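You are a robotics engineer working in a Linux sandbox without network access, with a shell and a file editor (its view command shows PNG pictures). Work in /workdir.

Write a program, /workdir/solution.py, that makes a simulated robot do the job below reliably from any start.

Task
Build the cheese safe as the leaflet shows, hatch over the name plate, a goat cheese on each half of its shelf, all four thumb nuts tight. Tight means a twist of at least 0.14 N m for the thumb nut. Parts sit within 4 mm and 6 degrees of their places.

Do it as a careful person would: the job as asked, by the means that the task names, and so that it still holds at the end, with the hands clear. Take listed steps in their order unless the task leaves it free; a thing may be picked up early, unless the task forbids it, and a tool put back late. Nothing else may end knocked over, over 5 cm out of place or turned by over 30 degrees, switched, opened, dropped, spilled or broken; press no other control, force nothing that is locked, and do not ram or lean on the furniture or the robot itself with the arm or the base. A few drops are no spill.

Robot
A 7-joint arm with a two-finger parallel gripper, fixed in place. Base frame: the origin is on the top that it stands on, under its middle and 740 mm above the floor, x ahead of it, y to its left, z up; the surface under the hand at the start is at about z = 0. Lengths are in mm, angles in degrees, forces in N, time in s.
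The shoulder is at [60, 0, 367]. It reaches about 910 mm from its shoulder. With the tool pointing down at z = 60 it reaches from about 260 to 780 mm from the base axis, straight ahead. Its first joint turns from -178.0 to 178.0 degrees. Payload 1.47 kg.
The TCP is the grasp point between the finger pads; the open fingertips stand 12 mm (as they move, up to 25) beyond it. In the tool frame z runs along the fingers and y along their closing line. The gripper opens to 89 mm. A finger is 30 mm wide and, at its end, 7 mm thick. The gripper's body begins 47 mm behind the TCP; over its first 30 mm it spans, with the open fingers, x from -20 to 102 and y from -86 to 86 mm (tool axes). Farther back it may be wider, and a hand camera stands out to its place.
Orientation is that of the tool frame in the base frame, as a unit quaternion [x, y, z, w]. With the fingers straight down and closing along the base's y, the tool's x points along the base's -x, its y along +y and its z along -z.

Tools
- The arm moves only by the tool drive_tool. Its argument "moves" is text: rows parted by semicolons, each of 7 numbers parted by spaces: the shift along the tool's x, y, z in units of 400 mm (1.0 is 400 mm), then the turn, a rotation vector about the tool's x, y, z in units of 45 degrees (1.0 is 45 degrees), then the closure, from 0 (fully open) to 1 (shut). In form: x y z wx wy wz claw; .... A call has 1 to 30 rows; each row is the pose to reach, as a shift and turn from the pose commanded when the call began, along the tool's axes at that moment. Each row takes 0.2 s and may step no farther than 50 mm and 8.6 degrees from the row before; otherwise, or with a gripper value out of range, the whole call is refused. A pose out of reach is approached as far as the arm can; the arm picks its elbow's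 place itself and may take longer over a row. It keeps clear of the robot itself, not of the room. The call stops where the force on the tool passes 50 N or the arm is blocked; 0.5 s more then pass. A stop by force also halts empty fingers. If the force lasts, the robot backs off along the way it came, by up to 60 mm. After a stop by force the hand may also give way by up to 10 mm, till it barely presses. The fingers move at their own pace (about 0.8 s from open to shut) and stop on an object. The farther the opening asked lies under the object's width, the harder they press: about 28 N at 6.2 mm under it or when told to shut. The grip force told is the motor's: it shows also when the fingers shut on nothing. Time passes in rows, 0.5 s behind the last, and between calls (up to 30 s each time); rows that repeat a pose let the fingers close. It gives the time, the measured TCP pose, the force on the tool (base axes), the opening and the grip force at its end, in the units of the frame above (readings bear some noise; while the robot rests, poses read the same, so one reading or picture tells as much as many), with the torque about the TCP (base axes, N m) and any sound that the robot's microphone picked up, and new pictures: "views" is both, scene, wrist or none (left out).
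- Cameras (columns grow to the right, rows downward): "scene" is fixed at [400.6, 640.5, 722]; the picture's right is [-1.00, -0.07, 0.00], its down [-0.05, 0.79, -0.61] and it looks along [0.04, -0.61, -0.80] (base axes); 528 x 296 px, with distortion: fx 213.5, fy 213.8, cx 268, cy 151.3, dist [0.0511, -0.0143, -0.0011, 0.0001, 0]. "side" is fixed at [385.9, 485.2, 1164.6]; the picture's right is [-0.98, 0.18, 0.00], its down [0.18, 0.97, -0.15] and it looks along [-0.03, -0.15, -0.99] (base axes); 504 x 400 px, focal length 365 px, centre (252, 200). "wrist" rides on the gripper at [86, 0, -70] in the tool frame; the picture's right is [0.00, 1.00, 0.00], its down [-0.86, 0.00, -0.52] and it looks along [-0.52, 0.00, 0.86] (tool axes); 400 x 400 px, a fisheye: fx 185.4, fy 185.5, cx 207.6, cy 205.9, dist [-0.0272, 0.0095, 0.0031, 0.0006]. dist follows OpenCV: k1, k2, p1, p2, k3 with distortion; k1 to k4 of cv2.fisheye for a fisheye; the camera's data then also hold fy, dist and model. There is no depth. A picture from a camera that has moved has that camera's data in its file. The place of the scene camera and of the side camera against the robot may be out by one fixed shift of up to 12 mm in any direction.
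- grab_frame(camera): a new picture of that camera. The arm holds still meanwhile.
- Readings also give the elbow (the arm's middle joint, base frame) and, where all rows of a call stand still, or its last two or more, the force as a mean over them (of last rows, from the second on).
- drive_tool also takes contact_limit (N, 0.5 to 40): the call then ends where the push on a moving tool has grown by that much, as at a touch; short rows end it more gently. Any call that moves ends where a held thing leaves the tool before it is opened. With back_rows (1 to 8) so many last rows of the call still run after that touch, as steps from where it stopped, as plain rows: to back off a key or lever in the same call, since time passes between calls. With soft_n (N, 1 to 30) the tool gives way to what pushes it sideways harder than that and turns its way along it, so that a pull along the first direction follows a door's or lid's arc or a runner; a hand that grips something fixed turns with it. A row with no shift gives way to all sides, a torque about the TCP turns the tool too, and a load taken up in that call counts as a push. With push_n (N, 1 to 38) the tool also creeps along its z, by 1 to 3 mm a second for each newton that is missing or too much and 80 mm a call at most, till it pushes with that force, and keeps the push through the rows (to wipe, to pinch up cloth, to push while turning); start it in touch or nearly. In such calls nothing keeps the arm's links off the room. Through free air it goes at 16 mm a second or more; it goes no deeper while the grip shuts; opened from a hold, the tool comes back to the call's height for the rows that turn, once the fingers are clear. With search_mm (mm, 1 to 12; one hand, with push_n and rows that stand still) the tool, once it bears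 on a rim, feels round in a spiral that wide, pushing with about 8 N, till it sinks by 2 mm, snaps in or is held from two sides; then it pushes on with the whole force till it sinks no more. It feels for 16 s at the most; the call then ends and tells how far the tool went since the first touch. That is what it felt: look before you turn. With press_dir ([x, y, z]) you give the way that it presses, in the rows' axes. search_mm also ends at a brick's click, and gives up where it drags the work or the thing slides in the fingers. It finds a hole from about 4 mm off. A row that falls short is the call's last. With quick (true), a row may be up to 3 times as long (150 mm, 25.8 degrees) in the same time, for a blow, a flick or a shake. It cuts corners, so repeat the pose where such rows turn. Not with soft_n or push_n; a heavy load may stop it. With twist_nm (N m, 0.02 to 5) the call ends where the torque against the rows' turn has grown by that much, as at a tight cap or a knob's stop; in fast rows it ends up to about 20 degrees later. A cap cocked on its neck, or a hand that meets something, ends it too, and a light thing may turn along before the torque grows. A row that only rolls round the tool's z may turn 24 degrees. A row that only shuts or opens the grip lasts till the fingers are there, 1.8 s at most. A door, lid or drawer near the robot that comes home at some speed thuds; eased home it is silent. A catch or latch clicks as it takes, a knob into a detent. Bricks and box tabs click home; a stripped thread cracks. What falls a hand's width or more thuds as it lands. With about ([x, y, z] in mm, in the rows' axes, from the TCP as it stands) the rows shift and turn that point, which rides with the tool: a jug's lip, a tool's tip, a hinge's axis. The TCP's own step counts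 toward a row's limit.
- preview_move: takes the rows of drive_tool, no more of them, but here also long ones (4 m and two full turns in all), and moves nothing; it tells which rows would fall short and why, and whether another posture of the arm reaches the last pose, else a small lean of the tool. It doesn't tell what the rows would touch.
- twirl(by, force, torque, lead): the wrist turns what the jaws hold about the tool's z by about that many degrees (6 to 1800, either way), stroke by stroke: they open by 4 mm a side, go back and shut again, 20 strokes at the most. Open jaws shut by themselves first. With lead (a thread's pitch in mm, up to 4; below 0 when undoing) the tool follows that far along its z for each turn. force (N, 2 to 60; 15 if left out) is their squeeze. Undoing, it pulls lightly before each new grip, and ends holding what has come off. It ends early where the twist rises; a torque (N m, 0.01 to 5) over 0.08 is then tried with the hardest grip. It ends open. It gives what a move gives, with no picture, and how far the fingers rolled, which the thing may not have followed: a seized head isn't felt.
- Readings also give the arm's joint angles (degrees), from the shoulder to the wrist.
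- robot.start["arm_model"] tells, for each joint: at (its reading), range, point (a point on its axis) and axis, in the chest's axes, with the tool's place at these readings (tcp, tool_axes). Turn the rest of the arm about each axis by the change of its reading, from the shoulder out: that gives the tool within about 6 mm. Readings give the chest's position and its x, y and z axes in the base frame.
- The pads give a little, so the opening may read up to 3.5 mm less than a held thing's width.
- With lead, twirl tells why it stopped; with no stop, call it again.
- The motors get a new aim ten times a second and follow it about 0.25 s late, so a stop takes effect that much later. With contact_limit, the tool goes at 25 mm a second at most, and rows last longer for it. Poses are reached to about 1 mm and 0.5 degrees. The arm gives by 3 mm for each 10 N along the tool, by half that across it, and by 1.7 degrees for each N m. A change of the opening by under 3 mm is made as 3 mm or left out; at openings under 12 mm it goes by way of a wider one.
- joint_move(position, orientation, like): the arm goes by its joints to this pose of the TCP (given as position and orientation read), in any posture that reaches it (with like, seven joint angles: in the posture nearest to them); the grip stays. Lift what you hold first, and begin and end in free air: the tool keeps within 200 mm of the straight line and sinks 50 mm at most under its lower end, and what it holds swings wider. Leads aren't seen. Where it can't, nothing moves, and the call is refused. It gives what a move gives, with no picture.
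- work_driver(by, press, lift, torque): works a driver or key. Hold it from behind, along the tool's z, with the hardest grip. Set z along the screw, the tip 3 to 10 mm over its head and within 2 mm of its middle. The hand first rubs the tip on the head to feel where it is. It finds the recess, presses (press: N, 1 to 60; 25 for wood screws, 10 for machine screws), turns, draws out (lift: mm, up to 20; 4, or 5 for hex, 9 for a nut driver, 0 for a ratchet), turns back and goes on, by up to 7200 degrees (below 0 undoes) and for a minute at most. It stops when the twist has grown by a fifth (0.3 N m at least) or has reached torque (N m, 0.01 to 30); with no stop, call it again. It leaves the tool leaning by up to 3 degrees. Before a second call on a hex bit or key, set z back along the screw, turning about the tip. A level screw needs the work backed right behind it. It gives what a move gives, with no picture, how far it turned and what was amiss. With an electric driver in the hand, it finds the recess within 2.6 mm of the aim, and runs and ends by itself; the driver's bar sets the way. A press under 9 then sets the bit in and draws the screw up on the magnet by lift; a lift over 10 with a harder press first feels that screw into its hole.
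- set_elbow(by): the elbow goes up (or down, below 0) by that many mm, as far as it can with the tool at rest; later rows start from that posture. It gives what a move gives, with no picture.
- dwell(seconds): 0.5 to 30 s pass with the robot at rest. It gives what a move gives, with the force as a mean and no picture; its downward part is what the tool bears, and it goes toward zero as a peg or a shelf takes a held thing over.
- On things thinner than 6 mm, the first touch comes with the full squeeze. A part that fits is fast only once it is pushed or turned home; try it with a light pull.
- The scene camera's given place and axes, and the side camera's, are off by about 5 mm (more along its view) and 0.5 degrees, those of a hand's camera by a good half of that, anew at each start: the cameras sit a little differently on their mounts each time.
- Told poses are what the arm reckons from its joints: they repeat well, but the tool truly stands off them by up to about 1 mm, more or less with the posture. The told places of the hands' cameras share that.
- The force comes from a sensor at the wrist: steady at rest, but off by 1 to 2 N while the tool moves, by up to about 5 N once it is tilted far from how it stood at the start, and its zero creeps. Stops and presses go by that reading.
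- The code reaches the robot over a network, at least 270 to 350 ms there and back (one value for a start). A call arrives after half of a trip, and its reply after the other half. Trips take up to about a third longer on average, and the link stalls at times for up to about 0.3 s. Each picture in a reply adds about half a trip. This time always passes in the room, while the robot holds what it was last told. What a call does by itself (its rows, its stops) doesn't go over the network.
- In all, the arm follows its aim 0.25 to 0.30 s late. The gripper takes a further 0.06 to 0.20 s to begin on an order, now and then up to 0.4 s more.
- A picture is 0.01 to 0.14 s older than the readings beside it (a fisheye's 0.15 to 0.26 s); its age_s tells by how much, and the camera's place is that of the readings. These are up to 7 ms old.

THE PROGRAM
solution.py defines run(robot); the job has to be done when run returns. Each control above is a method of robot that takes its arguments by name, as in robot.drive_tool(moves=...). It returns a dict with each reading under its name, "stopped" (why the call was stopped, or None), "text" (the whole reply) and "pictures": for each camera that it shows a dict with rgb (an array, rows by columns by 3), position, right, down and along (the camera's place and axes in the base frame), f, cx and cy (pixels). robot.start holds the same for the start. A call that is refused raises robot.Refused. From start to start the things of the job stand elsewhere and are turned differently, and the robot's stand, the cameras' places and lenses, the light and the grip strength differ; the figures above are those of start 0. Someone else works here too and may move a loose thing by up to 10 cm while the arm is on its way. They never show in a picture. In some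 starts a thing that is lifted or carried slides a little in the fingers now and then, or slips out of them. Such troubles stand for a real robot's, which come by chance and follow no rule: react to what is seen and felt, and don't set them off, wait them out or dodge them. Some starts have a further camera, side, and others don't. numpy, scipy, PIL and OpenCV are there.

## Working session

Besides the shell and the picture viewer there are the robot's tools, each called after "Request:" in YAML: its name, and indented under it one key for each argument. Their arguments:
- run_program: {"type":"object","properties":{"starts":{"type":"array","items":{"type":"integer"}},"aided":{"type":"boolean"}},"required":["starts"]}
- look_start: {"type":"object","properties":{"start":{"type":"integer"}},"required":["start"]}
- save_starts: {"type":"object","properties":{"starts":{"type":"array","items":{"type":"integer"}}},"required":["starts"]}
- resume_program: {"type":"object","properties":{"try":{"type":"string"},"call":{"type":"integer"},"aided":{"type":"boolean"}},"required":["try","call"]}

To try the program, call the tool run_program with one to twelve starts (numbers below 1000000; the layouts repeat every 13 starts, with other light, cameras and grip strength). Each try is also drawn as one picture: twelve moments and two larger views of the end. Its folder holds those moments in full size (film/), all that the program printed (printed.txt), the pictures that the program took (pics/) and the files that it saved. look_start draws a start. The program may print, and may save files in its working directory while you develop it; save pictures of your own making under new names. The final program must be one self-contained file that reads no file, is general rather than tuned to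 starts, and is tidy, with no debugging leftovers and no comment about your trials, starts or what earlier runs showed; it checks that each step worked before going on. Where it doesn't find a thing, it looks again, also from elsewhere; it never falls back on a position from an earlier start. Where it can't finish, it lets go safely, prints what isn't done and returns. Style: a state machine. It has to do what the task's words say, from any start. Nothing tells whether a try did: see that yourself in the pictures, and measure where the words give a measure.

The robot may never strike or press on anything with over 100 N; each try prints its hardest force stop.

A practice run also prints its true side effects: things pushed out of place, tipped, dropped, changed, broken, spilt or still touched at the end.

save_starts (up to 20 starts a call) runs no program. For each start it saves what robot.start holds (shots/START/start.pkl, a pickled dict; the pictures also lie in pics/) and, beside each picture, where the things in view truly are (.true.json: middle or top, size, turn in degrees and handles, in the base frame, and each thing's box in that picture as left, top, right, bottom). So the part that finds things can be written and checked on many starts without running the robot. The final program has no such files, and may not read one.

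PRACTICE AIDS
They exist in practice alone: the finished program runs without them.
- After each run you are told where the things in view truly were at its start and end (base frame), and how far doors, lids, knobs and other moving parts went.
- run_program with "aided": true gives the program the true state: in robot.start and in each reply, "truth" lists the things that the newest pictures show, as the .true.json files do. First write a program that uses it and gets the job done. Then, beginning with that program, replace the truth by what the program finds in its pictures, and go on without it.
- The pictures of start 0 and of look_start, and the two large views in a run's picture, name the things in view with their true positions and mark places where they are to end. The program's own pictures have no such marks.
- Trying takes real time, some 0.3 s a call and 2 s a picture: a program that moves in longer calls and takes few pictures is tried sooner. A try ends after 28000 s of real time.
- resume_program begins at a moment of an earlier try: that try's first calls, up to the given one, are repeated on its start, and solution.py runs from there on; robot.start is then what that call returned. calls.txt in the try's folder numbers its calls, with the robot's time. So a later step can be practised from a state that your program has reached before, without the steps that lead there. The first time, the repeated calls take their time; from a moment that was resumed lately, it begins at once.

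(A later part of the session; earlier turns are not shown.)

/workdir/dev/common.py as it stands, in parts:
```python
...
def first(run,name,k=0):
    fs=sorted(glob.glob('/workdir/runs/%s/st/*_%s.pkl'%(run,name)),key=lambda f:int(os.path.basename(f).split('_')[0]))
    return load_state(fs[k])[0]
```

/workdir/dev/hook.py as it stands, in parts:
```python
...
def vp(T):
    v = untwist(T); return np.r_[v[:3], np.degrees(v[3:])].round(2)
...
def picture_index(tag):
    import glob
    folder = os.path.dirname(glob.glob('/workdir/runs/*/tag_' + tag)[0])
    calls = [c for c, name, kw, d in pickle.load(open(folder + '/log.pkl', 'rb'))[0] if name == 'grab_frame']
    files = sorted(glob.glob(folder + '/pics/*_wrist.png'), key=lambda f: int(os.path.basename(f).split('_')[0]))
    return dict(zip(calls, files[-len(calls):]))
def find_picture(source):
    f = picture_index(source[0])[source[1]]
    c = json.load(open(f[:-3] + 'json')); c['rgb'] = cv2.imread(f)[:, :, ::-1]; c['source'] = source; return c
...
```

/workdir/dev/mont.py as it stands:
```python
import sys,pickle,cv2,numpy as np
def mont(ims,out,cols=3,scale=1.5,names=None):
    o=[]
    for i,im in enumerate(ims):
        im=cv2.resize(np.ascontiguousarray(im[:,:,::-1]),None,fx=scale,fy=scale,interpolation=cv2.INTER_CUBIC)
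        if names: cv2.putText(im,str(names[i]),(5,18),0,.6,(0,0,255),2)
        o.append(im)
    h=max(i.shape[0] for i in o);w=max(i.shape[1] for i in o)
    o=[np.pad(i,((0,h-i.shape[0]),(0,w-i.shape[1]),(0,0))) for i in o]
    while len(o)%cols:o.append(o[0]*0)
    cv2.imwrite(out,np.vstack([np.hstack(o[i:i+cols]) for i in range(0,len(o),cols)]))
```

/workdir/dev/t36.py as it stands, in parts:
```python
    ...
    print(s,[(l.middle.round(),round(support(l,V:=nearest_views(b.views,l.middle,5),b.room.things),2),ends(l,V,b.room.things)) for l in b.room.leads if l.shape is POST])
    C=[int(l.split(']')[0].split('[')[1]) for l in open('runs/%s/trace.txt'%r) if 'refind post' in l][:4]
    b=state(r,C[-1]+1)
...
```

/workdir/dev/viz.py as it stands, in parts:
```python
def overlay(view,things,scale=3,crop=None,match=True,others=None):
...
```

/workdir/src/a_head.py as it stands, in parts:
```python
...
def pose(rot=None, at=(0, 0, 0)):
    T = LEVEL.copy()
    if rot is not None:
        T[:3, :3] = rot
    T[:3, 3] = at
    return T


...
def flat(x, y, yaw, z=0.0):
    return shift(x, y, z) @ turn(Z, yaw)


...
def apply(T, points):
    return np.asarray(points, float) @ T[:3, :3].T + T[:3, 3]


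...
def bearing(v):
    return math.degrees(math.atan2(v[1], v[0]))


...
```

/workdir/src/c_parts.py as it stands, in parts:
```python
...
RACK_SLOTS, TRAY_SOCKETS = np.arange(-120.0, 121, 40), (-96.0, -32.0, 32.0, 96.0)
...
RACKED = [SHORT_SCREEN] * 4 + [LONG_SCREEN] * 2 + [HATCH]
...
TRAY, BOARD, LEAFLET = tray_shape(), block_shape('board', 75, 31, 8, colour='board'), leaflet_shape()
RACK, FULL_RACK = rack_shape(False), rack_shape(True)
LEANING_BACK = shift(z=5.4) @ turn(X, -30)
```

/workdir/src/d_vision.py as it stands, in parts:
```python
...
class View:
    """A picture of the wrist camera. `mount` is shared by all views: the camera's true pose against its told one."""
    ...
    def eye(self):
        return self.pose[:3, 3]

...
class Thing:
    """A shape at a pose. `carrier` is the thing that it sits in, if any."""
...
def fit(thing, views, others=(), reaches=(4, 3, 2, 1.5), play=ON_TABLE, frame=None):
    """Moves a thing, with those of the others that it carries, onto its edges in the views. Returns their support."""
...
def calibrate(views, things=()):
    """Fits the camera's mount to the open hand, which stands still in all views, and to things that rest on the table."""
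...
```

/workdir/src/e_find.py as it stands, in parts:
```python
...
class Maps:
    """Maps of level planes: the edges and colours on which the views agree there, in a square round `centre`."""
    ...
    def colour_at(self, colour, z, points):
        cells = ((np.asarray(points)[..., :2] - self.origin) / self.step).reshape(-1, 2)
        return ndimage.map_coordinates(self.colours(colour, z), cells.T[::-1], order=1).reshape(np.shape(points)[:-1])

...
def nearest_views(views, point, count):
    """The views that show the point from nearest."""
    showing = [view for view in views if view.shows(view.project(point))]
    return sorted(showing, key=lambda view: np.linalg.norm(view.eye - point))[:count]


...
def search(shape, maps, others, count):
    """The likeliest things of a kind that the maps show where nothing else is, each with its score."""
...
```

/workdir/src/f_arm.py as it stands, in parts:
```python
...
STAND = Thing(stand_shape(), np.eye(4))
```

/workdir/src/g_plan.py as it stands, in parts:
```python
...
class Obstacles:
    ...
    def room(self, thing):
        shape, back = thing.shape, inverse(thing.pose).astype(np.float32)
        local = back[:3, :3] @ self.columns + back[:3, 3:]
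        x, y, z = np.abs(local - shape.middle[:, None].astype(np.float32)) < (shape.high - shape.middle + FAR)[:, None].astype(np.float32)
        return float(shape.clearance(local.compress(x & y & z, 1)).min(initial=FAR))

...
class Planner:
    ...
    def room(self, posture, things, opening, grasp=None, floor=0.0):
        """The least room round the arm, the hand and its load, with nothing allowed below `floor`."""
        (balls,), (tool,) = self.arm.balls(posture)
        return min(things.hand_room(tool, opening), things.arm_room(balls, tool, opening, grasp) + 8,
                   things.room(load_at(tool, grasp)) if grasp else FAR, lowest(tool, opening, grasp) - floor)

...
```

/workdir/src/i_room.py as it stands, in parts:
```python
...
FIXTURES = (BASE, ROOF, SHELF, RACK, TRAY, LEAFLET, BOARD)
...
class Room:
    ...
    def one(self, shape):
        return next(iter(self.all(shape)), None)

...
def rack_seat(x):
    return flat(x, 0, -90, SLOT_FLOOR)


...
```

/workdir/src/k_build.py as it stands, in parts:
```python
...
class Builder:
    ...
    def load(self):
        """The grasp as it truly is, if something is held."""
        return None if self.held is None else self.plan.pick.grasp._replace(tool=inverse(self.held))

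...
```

```bash
cd /workdir; sed -n 283,305p src/k_build.py; cat dev/common.py dev/dry.py dev/smoke.py dev/replay.py dev/ed.py dev/lg.py dev/pic.py dev/crop.py
```

```text
        note('plan', thing.shape.name, self.plan.goal.job and self.plan.goal.job.name, 'cost %.1f' % self.plan.cost, vp(self.plan.pick.grasp.tool), self.plan.goal.place[:3, 3].round())
        return State.GRASP

    def grasp(self):
        """Goes down to the thing, takes a last look at it, grips it and lifts it."""
        arm, thing, pick = self.arm, self.thing, self.plan.pick
        grasp = pick.grasp
        arm.grip(grasp.opening)
        self.travel(pick.empty.posture)
        self.way = pick.empty
        arm.move(*pick.empty.tools[:2:-1])
        view = arm.look()
        if thing.carrier:
            fit(thing, [view] + self.views, self.room.things, (3, 2, 1.5), SEATED, thing.pose)
        else:
            settle(thing, [view, view] + self.views, self.room.things, (3, 2, 1.5))
        score = support(thing, [view], self.room.things, 1.5)
        note('last look', round(score, 2), np.round(apart(thing.pose, pick.place), 1))
        if score < 0.8 * SEEN[thing.shape] or apart(thing.pose, pick.place)[0] > 8:
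            raise Trouble(f'the {thing.shape.name} is not where it was')
        tool = thing.pose @ grasp.tool
        arm.move(shift(*0.9 * (pick.empty.tools[3] - pick.empty.tools[0])[:3, 3]) @ tool)
        if not arm.attempt(tool, step=4, contact_limit=5):
import sys,pickle,glob,json,time; sys.path.insert(0,'/workdir/dev')
from mont import mont
import os
for f in sorted(glob.glob('/workdir/src/*.py'))+['/workdir/dev/viz.py','/workdir/dev/hook.py']: exec(compile(open(f).read(),f,'exec'))
np.set_printoptions(precision=2,suppress=True,linewidth=160)
def survey(n):
    f=glob.glob(f'/workdir/runs/00[67]_start{n}/log.pkl')[0]; L=[l for l in pickle.load(open(f,'rb')) if l['name'][0]=='s']
    mount=np.eye(4); T={}
    for l in L:
        for t in l['truth']: T[(t['name'],tuple(t['centre']))]=t
    return [View(l['cam'],l['opening'],mount) for l in L],list(T.values())
def state(run,call):
    fs=sorted(glob.glob('/workdir/runs/%s/st/*.pkl'%run),key=lambda f:(int(os.path.basename(f).split('_')[0]),os.path.getmtime(f)))
    return load_state([f for f in fs if int(os.path.basename(f).split('_')[0])<=call][-1])[0]
def pic(run,call,mount):
    tag=glob.glob('/workdir/runs/%s/tag_*'%run)[0].split('tag_')[1];op=pickle.load(open('/workdir/runs/%s/log.pkl'%run,'rb'))[1]
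    call=min(picture_index(tag),key=lambda k:abs(k-call));return View(find_picture((tag,call)),op[call],mount)

def why(pl,g,place,K,O=None):
    O=O or Obstacles(K);tool=place@g.tool;th=Thing(g.shape,place)
    if tool[2,2]>.1: return 'up'
    def blame(T,op):
        if lowest(T,op)<LEAST_ROOM: return 'table'
        return min(K+[STAND],key=lambda k:hand_at(T,op).distance(k.skin).min()).shape.name[:5]
    if O.hand_room(tool,g.opening)<LEAST_ROOM: return blame(tool,g.opening)
    if hand_at(tool,g.opening).distance(th.skin).min()<1.5: return 'self'
    backs=[[shift(*d*BACK_OFF*i/3)@tool for i in range(4)] for d in (-tool[:3,2],Z)]
    backs=[b for b in backs if all(O.hand_room(T,g.opening)>LEAST_ROOM and hand_at(T,g.opening).distance(th.skin).min()>1.5 for T in b)]
    if not backs: return 'back'
    lift=pl._lift(tool,g,O)
    if not lift: return 'lift'
    P=pl.arm.postures(tool)
    if not P: return 'ik'
    o='arm'
    for q in P:
        if O.arm_room(pl.arm.balls(q)[0][0],tool,g.opening)<ARM_ROOM: continue
        if not pl.leave(q,lift,O,g.width,g): o='loaded';continue
        if not any(pl.leave(q,b,O,g.opening,left=th) for b in backs): o='empty';continue
        return 'ok'
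    return o
def plan_view(K,c,half=260,px=520,extra=()):
    im=np.full((px,px,3),255,np.uint8);s=px/2/half
    P=np.vstack([k.skin for k in K+[STAND]]);P=P[np.argsort(P[:,2])]
    col=cv2.applyColorMap(np.clip(P[:,2]*1.3,0,255).astype(np.uint8)[:,None],cv2.COLORMAP_JET)[:,0,::-1]
    def uv(p): return (int((p[0]-c[0])*s+px/2),int(px/2-(p[1]-c[1])*s))
    for p,k in zip(P,col): cv2.circle(im,uv(p),1,k.tolist(),-1)
    for E in extra:
        for p in E: cv2.circle(im,uv(p),1,(0,0,0),-1)
    return im
def first(run,name,k=0):
    fs=sorted(glob.glob('/workdir/runs/%s/st/*_%s.pkl'%(run,name)),key=lambda f:int(os.path.basename(f).split('_')[0]))
    return load_state(fs[k])[0]
# dry run of the planning: perfect vision, perfect joints
exec(open('/workdir/dev/common.py').read())
class FakeView:
    def __init__(s,T): s.tool=T; s.eye=apply(T,CAMERA[:3,3])
LOG=[]
def note(*a):
    if a[0]=='plan': LOG.append(a)
def _attempt(s,*targets,step=25,**o):
    for T in targets:
        n=int(apart(s.tool,T)[0]/20+apart(s.tool,T)[1]/5)+1;A=s.tool
        for i in range(n):
            q,ok=s.kinematics.solve(blend(A,T,(i+1)/n),s.posture,15,False)
            if apart(s.kinematics.chain(q)[0][0],blend(A,T,(i+1)/n))[0]>2: s.stopped=None;return False
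            s.posture=q[0];s.tool=blend(A,T,(i+1)/n)
    return True
def _swing(s,P): s.posture=np.array(P[-1]);s.tool=s.kinematics.chain(s.posture)[0][0];s.legs=getattr(s,'legs',0)+len(P)-1
def _grip(s,o): s.asked=o;s.opening=max(o,B.plan.pick.grasp.width if B.plan and o<B.plan.pick.grasp.width else 0);s.squeeze=3 if s.opening>o else 0
Arm.attempt,Arm.swing,Arm.grip,Arm.look=_attempt,_swing,_grip,lambda s:FakeView(s.tool)
fit=settle=support=lambda *a,**k:0.8
Room.refind=Room.in_place=lambda *a:True
Builder.measure_load=lambda s,v:Thing(s.thing.shape,v.tool@s.held)
Builder.tighten=lambda s:State.RELEASE
def seat(f,shape,goal): f.go(LEVEL);return True
class Wood:
    def __init__(s,o,st,m): s.origin,s.step,s.m=o,st,m.astype(np.float32)
    def colours(s,*a): return s.m
    colour_at=Maps.colour_at
def world(n):
    global B
    B=load_state('/workdir/dev/w/%d_s.pkl'%n)[0];B.room.maps=Wood(*pickle.load(open('/workdir/dev/w/%d.pkl'%n,'rb')));B.steps=leaflet_steps();B.room.covers=[Thing(t.shape,t.pose) for t in B.room.things if t.shape in (ROOF,SHELF)];return B
def dry(n,seed=0,flip=False):
    b=world(n);rng=np.random.default_rng(seed);LOG.clear();t0=time.process_time()
    if flip: b.room.one(BASE).pose=b.room.one(BASE).pose@turn(Z,180)
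    for t in b.room.all(NUT) if seed else (): t.pose=about(t.middle,turn(Z,rng.uniform(0,360)))@t.pose
    def checkpoint(b,st):
        if st is State.RETIRE: raise SystemExit
    globals()['checkpoint']=checkpoint
    try: b.run(State.CHOOSE)
    except SystemExit: pass
    print(n,'cpu %.0f'%(time.process_time()-t0),' '.join(('%s'%a[1].split()[0][:4] if a[2] else '>'+a[1][:4])+a[3][5:] for a in LOG),'LEFT',[j.name for j in b.open_jobs],flush=True)
    if b.open_jobs:
        m,b.room.maps,b.views=b.room.maps,None,[];save_state(b,State.CHOOSE,'/workdir/dev/w/%d_f.pkl'%n);b.room.maps=m
def failed(n):
    global B
    B=load_state('/workdir/dev/w/%d_f.pkl'%n)[0];B.room.maps=Wood(*pickle.load(open('/workdir/dev/w/%d.pkl'%n,'rb')));return B
if __name__=='__main__' and sys.argv[0].endswith('dry.py'):
    for a in sys.argv[1:]: dry(*map(int,a.split(',')))
# offline smoke test of the seat routines and tighten with a fake arm
exec(open('/workdir/dev/common.py').read())
class FA:
    wrench=np.zeros(6);tool=downward((400,0,200),0);n=0
    def move(s,*T,**o): s.tool=T[-1];s.n+=1;s.wrench=np.r_[0,0,max(0,-(s.tool@held)[2,3])/0.3,0,0,0]
    deflection=Arm.deflection
for st in leaflet_steps():
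    j=st[0];g=fitting_grasps(j.shape)[0];held=inverse(g.tool);a=FA();a.tool=shift(400,0,j.entry+HOVER)@g.tool
    f=Feeler(a,held,shift(400));print(j.name,seat(f,j.shape,Goal(j,1,j.seat,LEVEL,j.entry)),a.n)
# offline: run the survey on the recorded replies of a run; saves the state after it to dev/sv/<layout>.pkl
exec(open('/workdir/dev/common.py').read())
class Replay:
    class Refused(Exception): pass
    def __init__(s,run):
        n=int(run.split('start')[1]); s.start=pickle.load(open('/workdir/shots/%d/start.pkl'%(n%13),'rb'))
        s.L=pickle.load(open('/workdir/runs/%s/log.pkl'%run,'rb'))[0]; s.tag=glob.glob('/workdir/runs/%s/tag_*'%run)[0].split('tag_')[1]
def survey_state(run):
    r=Replay(run); b=load_state('/workdir/runs/%s/st/0_SURVEY.pkl'%run,r)[0]
    op=pickle.load(open('/workdir/runs/%s/log.pkl'%run,'rb'))[1]; I=sorted(picture_index(r.tag))
    n=next((i+1 for i in range(len(I)-1) if i>20 and I[i+1]-I[i]>3),len(I))
    V=[View(find_picture((r.tag,c)),op[c],b.arm.mount) for c in I[:n]]
    calibrate(V); b.room.find_fixtures(V)
    calibrate(V,[t for t in b.room.things if t.shape in (BASE,ROOF,SHELF,TRAY)])
    b.room.find_leads(V); b.views=V; b.surveys=1
    b.arm._read([d for c,nm,kw,d in r.L if c<=I[n-1] and isinstance(d,dict) and 'position' in d][-1]); b.arm.tool=V[-1].tool; b.arm.asked=FULLY_OPEN
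    return b
if __name__=='__main__' and len(sys.argv)>1:
    os.makedirs('/workdir/dev/sv',exist_ok=True)
    for run in sys.argv[1:]:
        print('==',run); b=survey_state(run); name_plate_score(b.room.one(BASE),b.views,b.room.things)
        b.arm.robot=None; save_state(b,State.INSPECT,'/workdir/dev/sv/%d.pkl'%(int(run.split('start')[1])%13))
import sys
def sub(f,a,b,n=1):
    p='/workdir/src/'+f+'.py';s=open(p).read()
    assert s.count(a)>=1,(f,a[:60])
    assert n!=1 or s.count(a)==1,(f,'ambiguous',a[:60])
    open(p,'w').write(s.replace(a,b))
def between(f,a,b,new):
    """replace from the start of a up to (not including) b"""
    p='/workdir/src/'+f+'.py';s=open(p).read()
    assert s.count(a)==1,(f,s.count(a),a[:60]);i=s.index(a);j=s.index(b,i+len(a)) if b else len(s)
    open(p,'w').write(s[:i]+new+s[j:])
import sys,pickle,numpy as np
from scipy.spatial.transform import Rotation as R
L=pickle.load(open('/workdir/runs/%s/log.pkl'%sys.argv[1],'rb'))[0];a,b=int(sys.argv[2]),int(sys.argv[3]);k=int(sys.argv[4]) if len(sys.argv)>4 else 1
z=None
for c,n,kw,d in L:
    if a<=c<=b and isinstance(d,dict) and 'position' in d:
        r=R.from_quat(d['orientation']);w=np.r_[d['force'],d['wrist_torque']]
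        if z is None: z=w;p0=np.array(d['position']);r0=r;x=r.apply([1,0,0]);yaw=R.from_euler('z',-np.arctan2(x[1],x[0]));print('at',p0,w)
        f=lambda v,m='%.1f':' '.join(m%x for x in v)
        if (c-a)%k==0: print(c,n[0]+str(kw.get('moves','').count(';')+1),f(yaw.apply(d['position']-p0)),'|',f(yaw.apply((r*r0.inv()).as_rotvec(degrees=True))),'|F',f(yaw.apply((w-z)[:3])),'M',f(yaw.apply((w-z)[3:]),'%.2f'),d['opening'],(d['stopped'] or '')[:30])
exec(open('/workdir/dev/common.py').read())
tag=glob.glob('/workdir/runs/%s/tag_*'%sys.argv[1])[0].split('tag_')[1];I=picture_index(tag);C=[min(I,key=lambda k:abs(k-int(c))) for c in sys.argv[4:]]
mont([cv2.imread(I[c])[:,:,::-1] for c in C],'/workdir/v/a.png',int(sys.argv[2]),float(sys.argv[3]),C)
# crops round the fingers: crop.py RUN calls...
exec(open('/workdir/dev/common.py').read())
ims=[];lab=[]
for a in sys.argv[1:]:
    if 'start' in a: tag=glob.glob('/workdir/runs/%s/tag_*'%a)[0].split('tag_')[1];I=picture_index(tag);run=a;continue
    c=min(I,key=lambda k:abs(k-int(a)));ims.append(cv2.resize(cv2.imread(I[c])[170:300,140:275,::-1],None,fx=2,fy=2,interpolation=cv2.INTER_CUBIC));lab.append(run[-2:]+':%d'%c)
mont(ims,'/workdir/v/a.png',6,1,lab)
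```

```bash
cd /workdir; grep -h "fixture leaflet" runs/02[123]_*/trace.txt -H | sed 's/runs\///; s/\/trace.txt//' | sort -t t -k3 | head -50; cat dev/t51.py; cat dev/viz.py
```

```text
021_start11:  [63] fixture leaflet (1.63 1.2 1.05 1.15) (530.26 -392.37)
021_start12:  [61] fixture leaflet (1.61 1.2 1.22 0.98) (533.93 -345.25)
021_start2:  [61] fixture leaflet (1.71 1.26 1.09 0.93) (485.5 -365.59)
023_start39:  [60] fixture leaflet (1.7 1.42 1.36 1.34) (584.72 14.05)
023_start40:  [64] fixture leaflet (1.63 1.2 1.25 1.31) (509.85 -339.02)
023_start41:  [61] fixture leaflet (1.59 1.12 1.11 1.15) (485.61 -365.71)
023_start42:  [60] fixture leaflet (1.48 1.19 1.06 0.97) (508.99 -345.76)
023_start43:  [60] fixture leaflet (1.31 1.37 1.31 1.3) (459.86 -695.46)
023_start44:  [62] fixture leaflet (1.49 1.25 1.25 1.19) (123.68 -535.03)
023_start45:  [62] fixture leaflet (1.79 1.35 1.26 0.92) (539.01 -335)
023_start46:  [61] fixture leaflet (1.7 1.27 1.24 1.2) (530.58 -337.61)
023_start47:  [61] fixture leaflet (1.67 1.26 0.76 0.88) (573.71 -376.48)
023_start48:  [62] fixture leaflet (1.46 1.23 1.13 1.13) (202.43 -739.02)
023_start49:  [60] fixture leaflet (1.66 1.27 1.25 1.26) (771.11 60.61)
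023_start50:  [61] fixture leaflet (1.58 1.12 1.02 0.84) (530.08 -390.57)
021_start8:  [62] fixture leaflet (1.76 1.37 1.03 1.02) (574.38 -375.49)
import pickle,glob,numpy as np
np.set_printoptions(precision=0,suppress=True,linewidth=200)
for r in sorted(glob.glob('/workdir/runs/023_*')):
    L=pickle.load(open(r+'/log.pkl','rb'))[0];last=None;seen=set()
    for c,n,kw,d in L:
        if isinstance(d,str):
            key=tuple(np.round(kw.get('like',[0])))
            if key not in seen: print(r[-7:],c,n,d[:40],'from',np.array(last['joint angles']),np.array(last['position']),'to',np.array(kw.get('like',[0])),np.array(kw.get('position',[0])))
            seen.add(key)
        elif 'joint angles' in d:
            if n=='joint_move' and not d['stopped'] and np.abs(np.array(d['joint angles'])-kw['like']).max()>8: print(r[-7:],c,'OFF',np.array(d['joint angles']),np.array(kw['like']))
            last=d
def overlay(view,things,scale=3,crop=None,match=True,others=None):
    im=cv2.resize(np.clip(view.rgb,0,255).astype(np.uint8),None,fx=scale,fy=scale,interpolation=cv2.INTER_CUBIC)
    pts=[]
    for t in things:
        m=Match(t,view,1.5,others if others is not None else things)
        for p,s in zip(m.pixels,m.strength):
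            cv2.circle(im,tuple(np.round(((p+.5)*scale-.5)*16).astype(int).tolist()),12,(255,0,0) if s>0 else (0,0,255),-1,cv2.LINE_AA,4)
        pts+=list(m.pixels)
    if crop=='auto' and pts:
        pts=np.array(pts);lo=np.maximum(pts.min(0)-12,0).astype(int);hi=(pts.max(0)+12).astype(int);crop=(lo[0],hi[0],lo[1],hi[1])
    if crop and crop!='auto': im=im[int(crop[2]*scale):int(crop[3]*scale),int(crop[0]*scale):int(crop[1]*scale)]
    return im
```

```bash
cd /workdir; grep -h "fixture board\|fixture tray" runs/02[23]_*/trace.txt -H | sed 's/runs\///; s/\/trace.txt//' | head -70; ls shots | head -30; cat shots/4/pics/*scene.true.json | head -c 1500
```

```text
023_start39:  [60] fixture tray (1 0.42 0.43 0.66) (80.44 194.22)
023_start39:  [60] fixture board (1.33 0.94 0.83 0.83) (484.26 415.43)
023_start40:  [64] fixture tray (1.33 0.91 0.95 0.91) (159.46 187.61)
023_start40:  [64] fixture board (1.36 0.96 0.99 0.81) (572.26 62.33)
023_start41:  [61] fixture tray (1.46 1.01 0.97 0.94) (230.79 188.01)
023_start41:  [61] fixture board (1.29 0.86 0.89 1.05) (666.9 60.55)
023_start42:  [60] fixture tray (1.19 0.92 0.79 0.63) (199.19 215.8)
023_start42:  [60] fixture board (1.21 0.95 1.04 0.83) (630.43 93.62)
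023_start43:  [60] fixture tray (1.26 0.92 0.9 0.87) (180.31 195.61)
023_start43:  [60] fixture board (1.37 0.86 0.8 0.81) (604.01 414.19)
023_start44:  [62] fixture tray (1.34 0.94 0.9 0.89) (244.69 -29.35)
023_start44:  [62] fixture board (1.18 0.91 0.78 0.9) (454.92 -389.25)
023_start45:  [62] fixture tray (0.96 0.54 0.4 0.51) (234.89 213.3)
023_start45:  [62] fixture board (1.05 1.04 0.99 0.79) (656.26 66.21)
023_start46:  [61] fixture tray (1.29 0.96 0.87 0.83) (266.5 151.62)
023_start46:  [61] fixture board (1.38 0.87 0.81 0.85) (702.17 24.33)
023_start47:  [61] fixture tray (1.37 1 0.96 0.92) (267.45 149.95)
023_start47:  [61] fixture board (1.27 0.73 0.81 0.78) (703.49 21.17)
023_start48:  [62] fixture tray (1.21 1.05 0.86 0.59) (286.93 -65.83)
023_start48:  [62] fixture board (1.04 1.11 0.84 0.76) (507.91 -468.14)
023_start49:  [60] fixture tray (1.32 1.04 0.93 0.95) (180.19 194.45)
023_start49:  [60] fixture board (1.59 1.11 0.84 0.77) (579.77 413.65)
023_start50:  [61] fixture tray (1.42 1 0.96 0.94) (266.06 150.87)
023_start50:  [61] fixture board (0.91 0.8 0.77 0.75) (707.23 28.18)
0
1
10
11
12
13
14
15
16
17
18
19
2
3
4
5
6
7
8
9
{"time_s": 0.0, "things": [{"name": "slate base", "centre": [458.0, 196.0, 92.0], "size": [228.0, 172.0, 184.0], "yaw": 173.0, "tilt": 0, "foot_top_z": [0.0, 184.0], "box": [173, 101, 260, 194]}, {"name": "grooved post", "centre": [-83.0, 254.0, 73.0], "size": [30.0, 30.0, 145.0], "yaw": 89.0, "tilt": 0, "foot_top_z": [0.0, 145.0], "box": [376, 202, 415, 251]}, {"name": "grooved post", "centre": [366.0, 51.0, 73.0], "size": [30.0, 30.0, 145.0], "yaw": -147.0, "tilt": 0, "foot_top_z": [0.0, 145.0], "box": [256, 112, 266, 150]}, {"name": "grooved post", "centre": [272.0, 78.0, 73.0], "size": [30.0, 30.0, 145.0], "yaw": -159.0, "tilt":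 0, "foot_top_z": [0.0, 145.0], "box": [277, 122, 288, 162]}, {"name": "grooved post", "centre": [179.0, 77.0, 73.0], "size": [30.0, 30.0, 145.0], "yaw": -80.0, "tilt": 0, "foot_top_z": [0.0, 145.0], "box": [301, 129, 317, 170]}, {"name": "short screen", "centre": [278.0, 339.0, 39.0], "size": [102.0, 8.0, 66.0], "yaw": -97.0, "tilt": 0, "foot_top_z": [6.0, 72.0], "box": [227, 186, 254, 224]}, {"name": "short screen", "centre": [238.0, 344.0, 39.0], "size": [102.0, 8.0, 66.0], "yaw": -97.0, "tilt": 0, "foot_top_z": [6.0, 72.0], "box": [240, 193, 266, 232]}, {"name": "short screen", "centre": [199.0, 349.0, 39.0], "size": [102.0, 8.0, 66.0], "yaw": -97.0, "tilt": 0, "foot_top_z": [6.0, 72.0], "box": [253, 199, 279, 240]}, {"name": "short screen", "centre": [159.0, 354.0, 39.0], "size": [102.0, 8.0, 66.0], "yaw": -97.0, "tilt": 0, "foot_top_z": [6.0,
```

```bash
cd /workdir; cat > dev/t53.py <<'E'
exec(open('/workdir/dev/common.py').read())
b=first('023_start43','INSPECT')
V=b.views
L=b.room.one(LEAFLET); print(vp(L.pose))
T=Thing(LEAFLET,flat(722,50,173-270)@LEANING_BACK)
ims=[]
for t in (L,T):
    for v in nearest_views(V,t.middle,4): ims.append(overlay(v,[t],1))
mont(ims,'/workdir/v/a.png',4,1,list(range(8)))
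E
python dev/t53.py
```

```text
[ 459.86 -695.46    5.38  -30.3     0.     -0.01]
```

View /workdir/v/a.png

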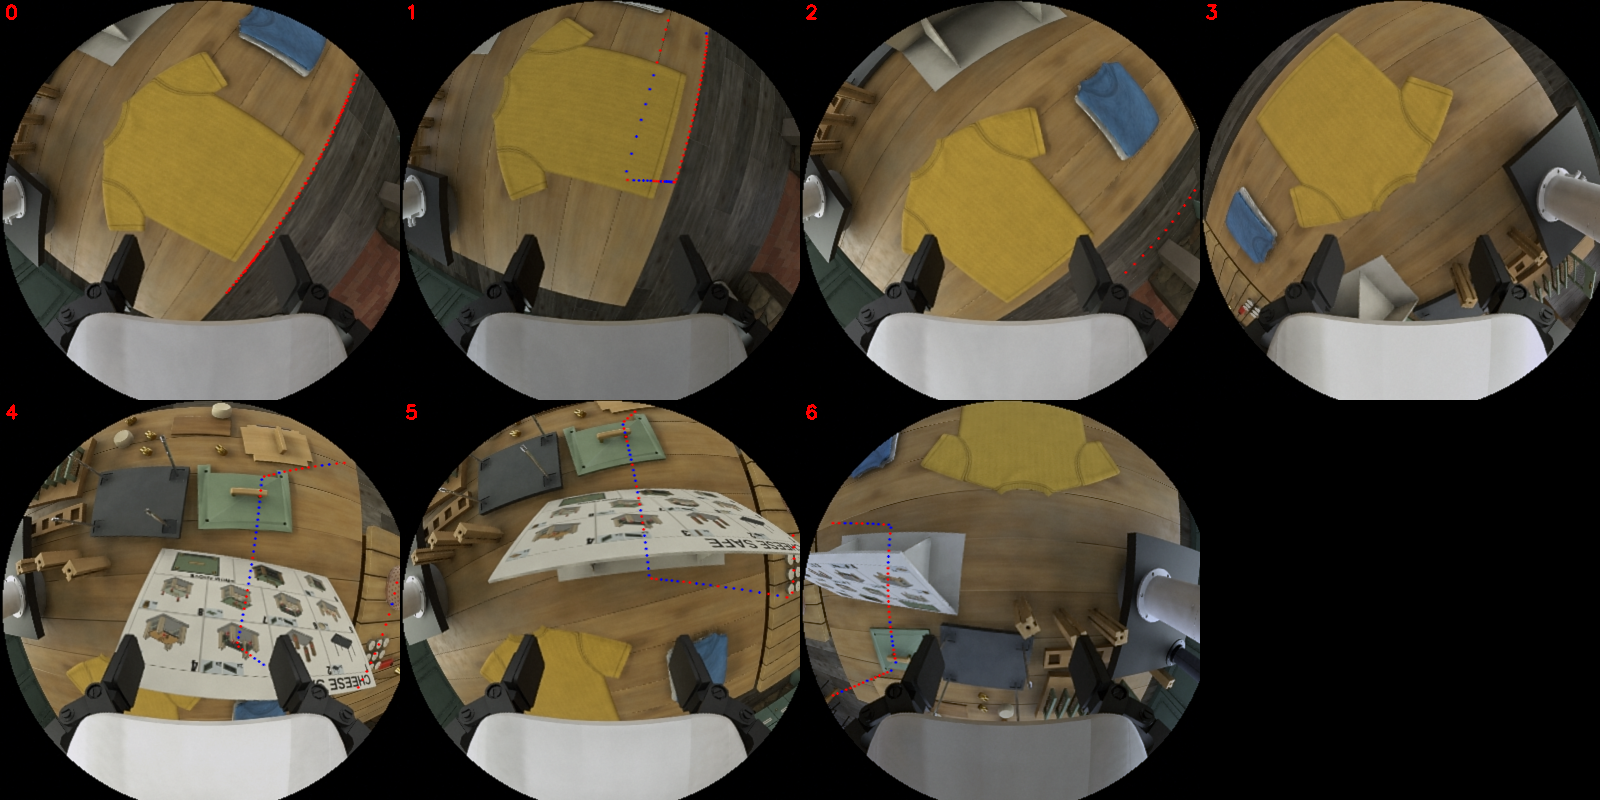

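```bash
cd /workdir; cat > dev/bench.py <<'E'
# recorded surveys: views with their calibrated mount
exec(open('/workdir/dev/common.py').read())
RUNS=sorted([os.path.basename(r) for r in glob.glob('/workdir/runs/02[123]_*')],key=lambda r:(int(r.split('start')[1])%13,r))
def layout(run): return int(run.split('start')[1])%13
def survey_views(run):
    tag=glob.glob('/workdir/runs/%s/tag_*'%run)[0].split('tag_')[1]
    op=pickle.load(open('/workdir/runs/%s/log.pkl'%run,'rb'))[1]; I=sorted(picture_index(tag))
    f='/workdir/dev/sv/%s.mount'%run
    n=next((i+1 for i in range(len(I)-1) if i>20 and I[i+1]-I[i]>3),len(I))
    fs=sorted(glob.glob('/workdir/runs/%s/st/*_INSPECT.pkl'%run),key=lambda f:int(os.path.basename(f).split('_')[0]))
    if fs: n=min(n,sum(c<=int(os.path.basename(fs[0]).split('_')[0]) for c in I))
    mount=pickle.load(open(f,'rb')) if os.path.exists(f) else np.eye(4)
    V=[View(find_picture((tag,c)),op[c],mount) for c in I[:n]]
    if not os.path.exists(f): calibrate(V); pickle.dump(mount,open(f,'wb'))
    return V
E
cat > dev/t54.py <<'E'
exec(open('/workdir/dev/bench.py').read())
def note(*a): pass
k=int(sys.argv[1])
for run in RUNS[k::2]:
    V=survey_views(run); maps=Maps(V,(200,0),860,4); things=[]
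    for shape in FIXTURES:
        out=[]
        for score,t in search(shape,maps,[STAND]*(shape is LEAFLET)+things,8 if shape in (LEAFLET,BOARD) else 4):
            f=fit(t,nearest_views(V,t.middle,6),things,(6,4,3,2))
            c=sum(sign*np.mean([maps.colour_at(shape.colour,round(z),p) for p,z in zip(apply(t.pose,P),apply(t.pose,P)[:,2].round(-1))]) for P,sign in ((shape.painted,1),(shape.unpainted,-1)) if len(P))
            out.append((score+f+c,score,f,c,t))
        out.sort(key=lambda o:-o[0]); t=out[0][-1]; things.append(t)
        if shape is RACK: things+=[Thing(panel,t.pose@rack_seat(x),t) for x,panel in zip(RACK_SLOTS,RACKED)]
        rest=[o for o in out if np.linalg.norm(o[-1].middle-t.middle)>30]
        print(layout(run),run,shape.name,' | '.join('%.2f %.2f %.2f (%d %d %d)'%(*o[1:4],*o[4].pose[:2,3],bearing(o[4].pose[:3,0])) for o in [out[0]]+rest[:2]),flush=True)
E
(OMP_NUM_THREADS=1 python dev/t54.py 0 > /tmp/a0.txt 2>&1 &  OMP_NUM_THREADS=1 timeout 570 python dev/t54.py 1 > /tmp/a1.txt 2>&1; wait); cat /tmp/a0.txt /tmp/a1.txt | grep "leaflet\|board\|Error" | sort -k3,3 -k1,1n
```

```text
0 022_start26 board 0.67 0.64 0.63 (483 415 0) | 0.54 0.40 0.26 (684 64 11) | 0.51 0.30 0.35 (897 109 0)
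0 023_start39 board 0.68 0.65 0.67 (484 415 0) | 0.51 0.32 0.37 (497 -663 0) | 0.53 0.41 0.25 (681 64 11)
1 022_start27 board 0.70 0.61 0.67 (575 62 142) | 0.53 0.35 0.50 (535 103 132) | 0.50 0.43 0.45 (538 89 143)
1 023_start40 board 0.66 0.70 0.58 (572 62 142) | 0.50 0.38 0.46 (532 103 132) | 0.50 0.36 0.41 (508 129 128)
2 021_start2 board 0.67 0.68 0.60 (667 59 133) | 0.48 0.57 0.55 (640 88 135) | 0.52 0.55 0.42 (699 26 132)
2 022_start28 board 0.76 0.57 0.82 (666 60 131) | 0.61 0.31 0.68 (642 88 143) | 0.57 0.43 0.55 (698 23 131)
2 023_start41 board 0.69 0.60 0.74 (666 60 132) | 0.54 0.51 0.51 (698 26 132) | 0.54 0.35 0.63 (640 90 141)
3 022_start29 board 0.63 0.50 0.61 (626 92 134) | 0.55 0.49 0.49 (655 62 134) | 0.52 0.31 0.50 (667 76 145)
3 023_start42 board 0.62 0.59 0.61 (630 93 133) | 0.52 0.52 0.47 (658 63 135) | 0.54 0.40 0.50 (586 137 142)
4 022_start30 board 0.67 0.59 0.71 (602 413 174) | 0.51 0.34 0.57 (562 412 9) | 0.60 0.25 0.39 (540 465 2)
4 023_start43 board 0.69 0.69 0.71 (604 414 174) | 0.51 0.31 0.49 (566 417 17) | 0.58 0.28 0.38 (534 465 1)
5 022_start31 board 0.63 0.58 0.57 (455 -388 91) | 0.51 0.29 0.46 (443 -343 107) | 0.47 0.52 0.19 (355 -609 82)
5 023_start44 board 0.61 0.57 0.56 (454 -389 91) | 0.48 0.50 0.30 (154 -660 90) | 0.49 0.29 0.46 (444 -343 109)
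6 022_start32 board 0.62 0.45 0.60 (655 65 135) | 0.58 0.46 0.55 (686 34 134) | 0.51 0.22 0.48 (630 24 118)
6 023_start45 board 0.60 0.45 0.58 (656 66 135) | 0.54 0.50 0.50 (703 18 134) | 0.53 0.46 0.51 (688 33 134)
7 022_start33 board 0.65 0.59 0.68 (701 22 137) | 0.51 0.36 0.35 (738 59 134) | 0.52 0.44 0.19 (878 -81 133)
7 023_start46 board 0.72 0.65 0.79 (702 24 134) | 0.49 0.17 0.59 (691 -20 77) | 0.54 0.33 0.37 (738 59 132)
8 021_start8 board 0.75 0.71 0.82 (703 25 135) | 0.52 0.50 0.51 (753 -24 134) | 0.48 0.30 0.38 (741 60 131)
8 022_start34 board 0.77 0.54 0.85 (704 24 134) | 0.53 0.46 0.53 (752 -25 134) | 0.50 0.30 0.42 (741 59 133)
8 023_start47 board 0.74 0.53 0.81 (703 21 136) | 0.51 0.30 0.50 (745 -35 125) | 0.50 0.28 0.39 (738 62 134)
9 022_start35 board 0.58 0.50 0.58 (508 -471 84) | 0.47 0.38 0.43 (524 -373 87) | 0.43 0.34 0.34 (-212 -583 96)
9 023_start48 board 0.63 0.48 0.68 (507 -468 87) | 0.51 0.33 0.50 (525 -370 88) | 0.45 0.30 0.40 (-210 -592 96)
10 022_start36 board 0.82 0.76 0.77 (580 412 0) | 0.62 0.53 0.66 (542 412 0) | 0.60 0.57 0.52 (627 411 0)
10 023_start49 board 0.86 0.74 0.86 (579 413 0) | 0.62 0.49 0.72 (543 413 0) | 0.56 0.28 0.41 (581 464 -2)
11 021_start11 board 0.58 0.59 0.67 (703 25 134) | 0.50 0.28 0.38 (741 60 132) | 0.47 0.36 0.31 (785 -551 45)
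11 022_start37 board 0.59 0.56 0.65 (705 22 135) | 0.45 0.23 0.48 (752 -8 153) | 0.46 0.43 0.26 (570 -381 143)
11 023_start50 board 0.62 0.29 0.71 (707 28 139) | 0.48 0.26 0.53 (686 6 165) | 0.47 0.40 0.32 (571 -382 143)
12 021_start12 board 0.68 0.64 0.66 (696 56 130) | 0.55 0.45 0.57 (678 82 129) | 0.54 0.35 0.38 (732 70 134)
0 022_start26 leaflet 0.87 0.92 0.40 (585 13 -169) | 0.72 0.59 0.33 (521 1 -169) | 0.74 0.61 0.22 (642 24 -169)
0 023_start39 leaflet 0.86 0.84 0.41 (584 14 -168) | 0.75 0.67 0.26 (630 22 -169) | 0.70 0.64 0.23 (694 35 -168)
1 022_start27 leaflet 0.69 0.84 0.33 (511 -339 144) | 0.57 0.61 0.18 (563 -377 144) | 0.60 0.46 -0.00 (-214 -702 -44)
1 023_start40 leaflet 0.78 0.84 0.39 (509 -339 144) | 0.67 0.64 0.30 (545 -363 144) | 0.67 0.59 0.32 (563 -377 144)
2 021_start2 leaflet 0.82 0.89 0.46 (485 -365 130) | 0.64 0.62 0.27 (528 -416 130) | 0.59 0.49 0.25 (433 -305 130)
2 022_start28 leaflet 0.84 0.75 0.51 (484 -366 130) | 0.67 0.55 0.28 (509 -396 130) | 0.62 0.49 0.35 (443 -318 130)
2 023_start41 leaflet 0.78 0.81 0.48 (485 -365 130) | 0.57 0.58 0.26 (556 -448 130) | 0.61 0.51 0.27 (527 -416 131)
3 022_start29 leaflet 0.72 0.83 0.37 (508 -346 129) | 0.58 0.56 0.25 (549 -396 129) | 0.53 0.58 0.23 (473 -304 129)
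3 023_start42 leaflet 0.71 0.78 0.48 (508 -345 130) | 0.59 0.60 0.33 (552 -398 130) | 0.55 0.51 0.31 (466 -296 130)
4 022_start30 leaflet 0.71 0.85 0.30 (726 49 172) | 0.64 0.47 0.26 (666 57 172) | 0.68 0.61 -0.00 (518 -695 0)
4 023_start43 leaflet 0.65 0.86 0.32 (727 50 172) | 0.61 0.59 0.28 (798 39 172) | 0.68 0.68 0.00 (459 -695 0)
5 022_start31 leaflet 0.87 0.92 0.52 (125 -526 89) | 0.68 0.68 0.25 (124 -563 89) | 0.67 0.59 0.34 (125 -452 89)
5 023_start44 leaflet 0.81 0.67 0.42 (123 -535 89) | 0.68 0.57 0.27 (122 -582 89) | 0.66 0.59 0.22 (123 -568 89)
6 022_start32 leaflet 0.90 0.87 0.63 (537 -335 150) | 0.74 0.62 0.40 (570 -354 150) | 0.71 0.51 0.42 (594 -368 150)
6 023_start45 leaflet 0.89 0.90 0.55 (539 -335 150) | 0.75 0.60 0.37 (587 -362 150) | 0.72 0.54 0.33 (489 -306 150)
7 022_start33 leaflet 0.78 0.88 0.39 (532 -336 137) | 0.66 0.61 0.27 (571 -373 137) | 0.63 0.57 0.26 (489 -297 137)
7 023_start46 leaflet 0.83 0.87 0.46 (530 -337 137) | 0.67 0.60 0.29 (582 -385 137) | 0.66 0.58 0.30 (487 -297 137)
8 021_start8 leaflet 0.88 0.88 0.51 (574 -375 136) | 0.76 0.61 0.39 (620 -419 136) | 0.54 0.54 -0.00 (-301 -543 -44)
8 022_start34 leaflet 0.81 0.90 0.43 (573 -375 136) | 0.72 0.57 0.31 (619 -419 136) | 0.52 0.49 -0.01 (498 348 -45)
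8 023_start47 leaflet 0.87 0.80 0.46 (573 -376 136) | 0.76 0.49 0.38 (613 -415 136) | 0.50 0.43 0.00 (-315 -528 -44)
9 022_start35 leaflet 0.69 0.88 0.32 (200 -740 87) | 0.70 0.56 0.40 (203 -665 87) | 0.66 0.62 0.34 (201 -710 87)
9 023_start48 leaflet 0.71 0.75 0.33 (202 -739 87) | 0.66 0.57 0.34 (205 -667 87) | 0.64 0.49 0.38 (204 -689 88)
10 022_start36 leaflet 0.79 0.79 0.46 (771 60 176) | 0.67 0.58 0.35 (834 55 176) | 0.58 0.55 -0.00 (375 -697 0)
10 023_start49 leaflet 0.80 0.86 0.52 (771 60 176) | 0.65 0.60 0.29 (839 55 176) | 0.66 0.62 0.01 (-158 -474 89)
11 021_start11 leaflet 0.78 0.85 0.49 (530 -392 141) | 0.71 0.49 0.37 (577 -431 141) | 0.61 0.54 0.29 (613 -458 142)
11 022_start37 leaflet 0.80 0.86 0.49 (529 -391 142) | 0.71 0.44 0.39 (576 -429 142) | 0.64 0.51 0.32 (473 -348 141)
11 023_start50 leaflet 0.74 0.84 0.40 (530 -390 142) | 0.66 0.46 0.29 (587 -436 141) | 0.60 0.42 0.32 (472 -346 142)
12 021_start12 leaflet 0.76 0.84 0.45 (533 -345 125) | 0.68 0.53 0.41 (492 -286 125) | 0.64 0.58 0.27 (571 -399 125)
```

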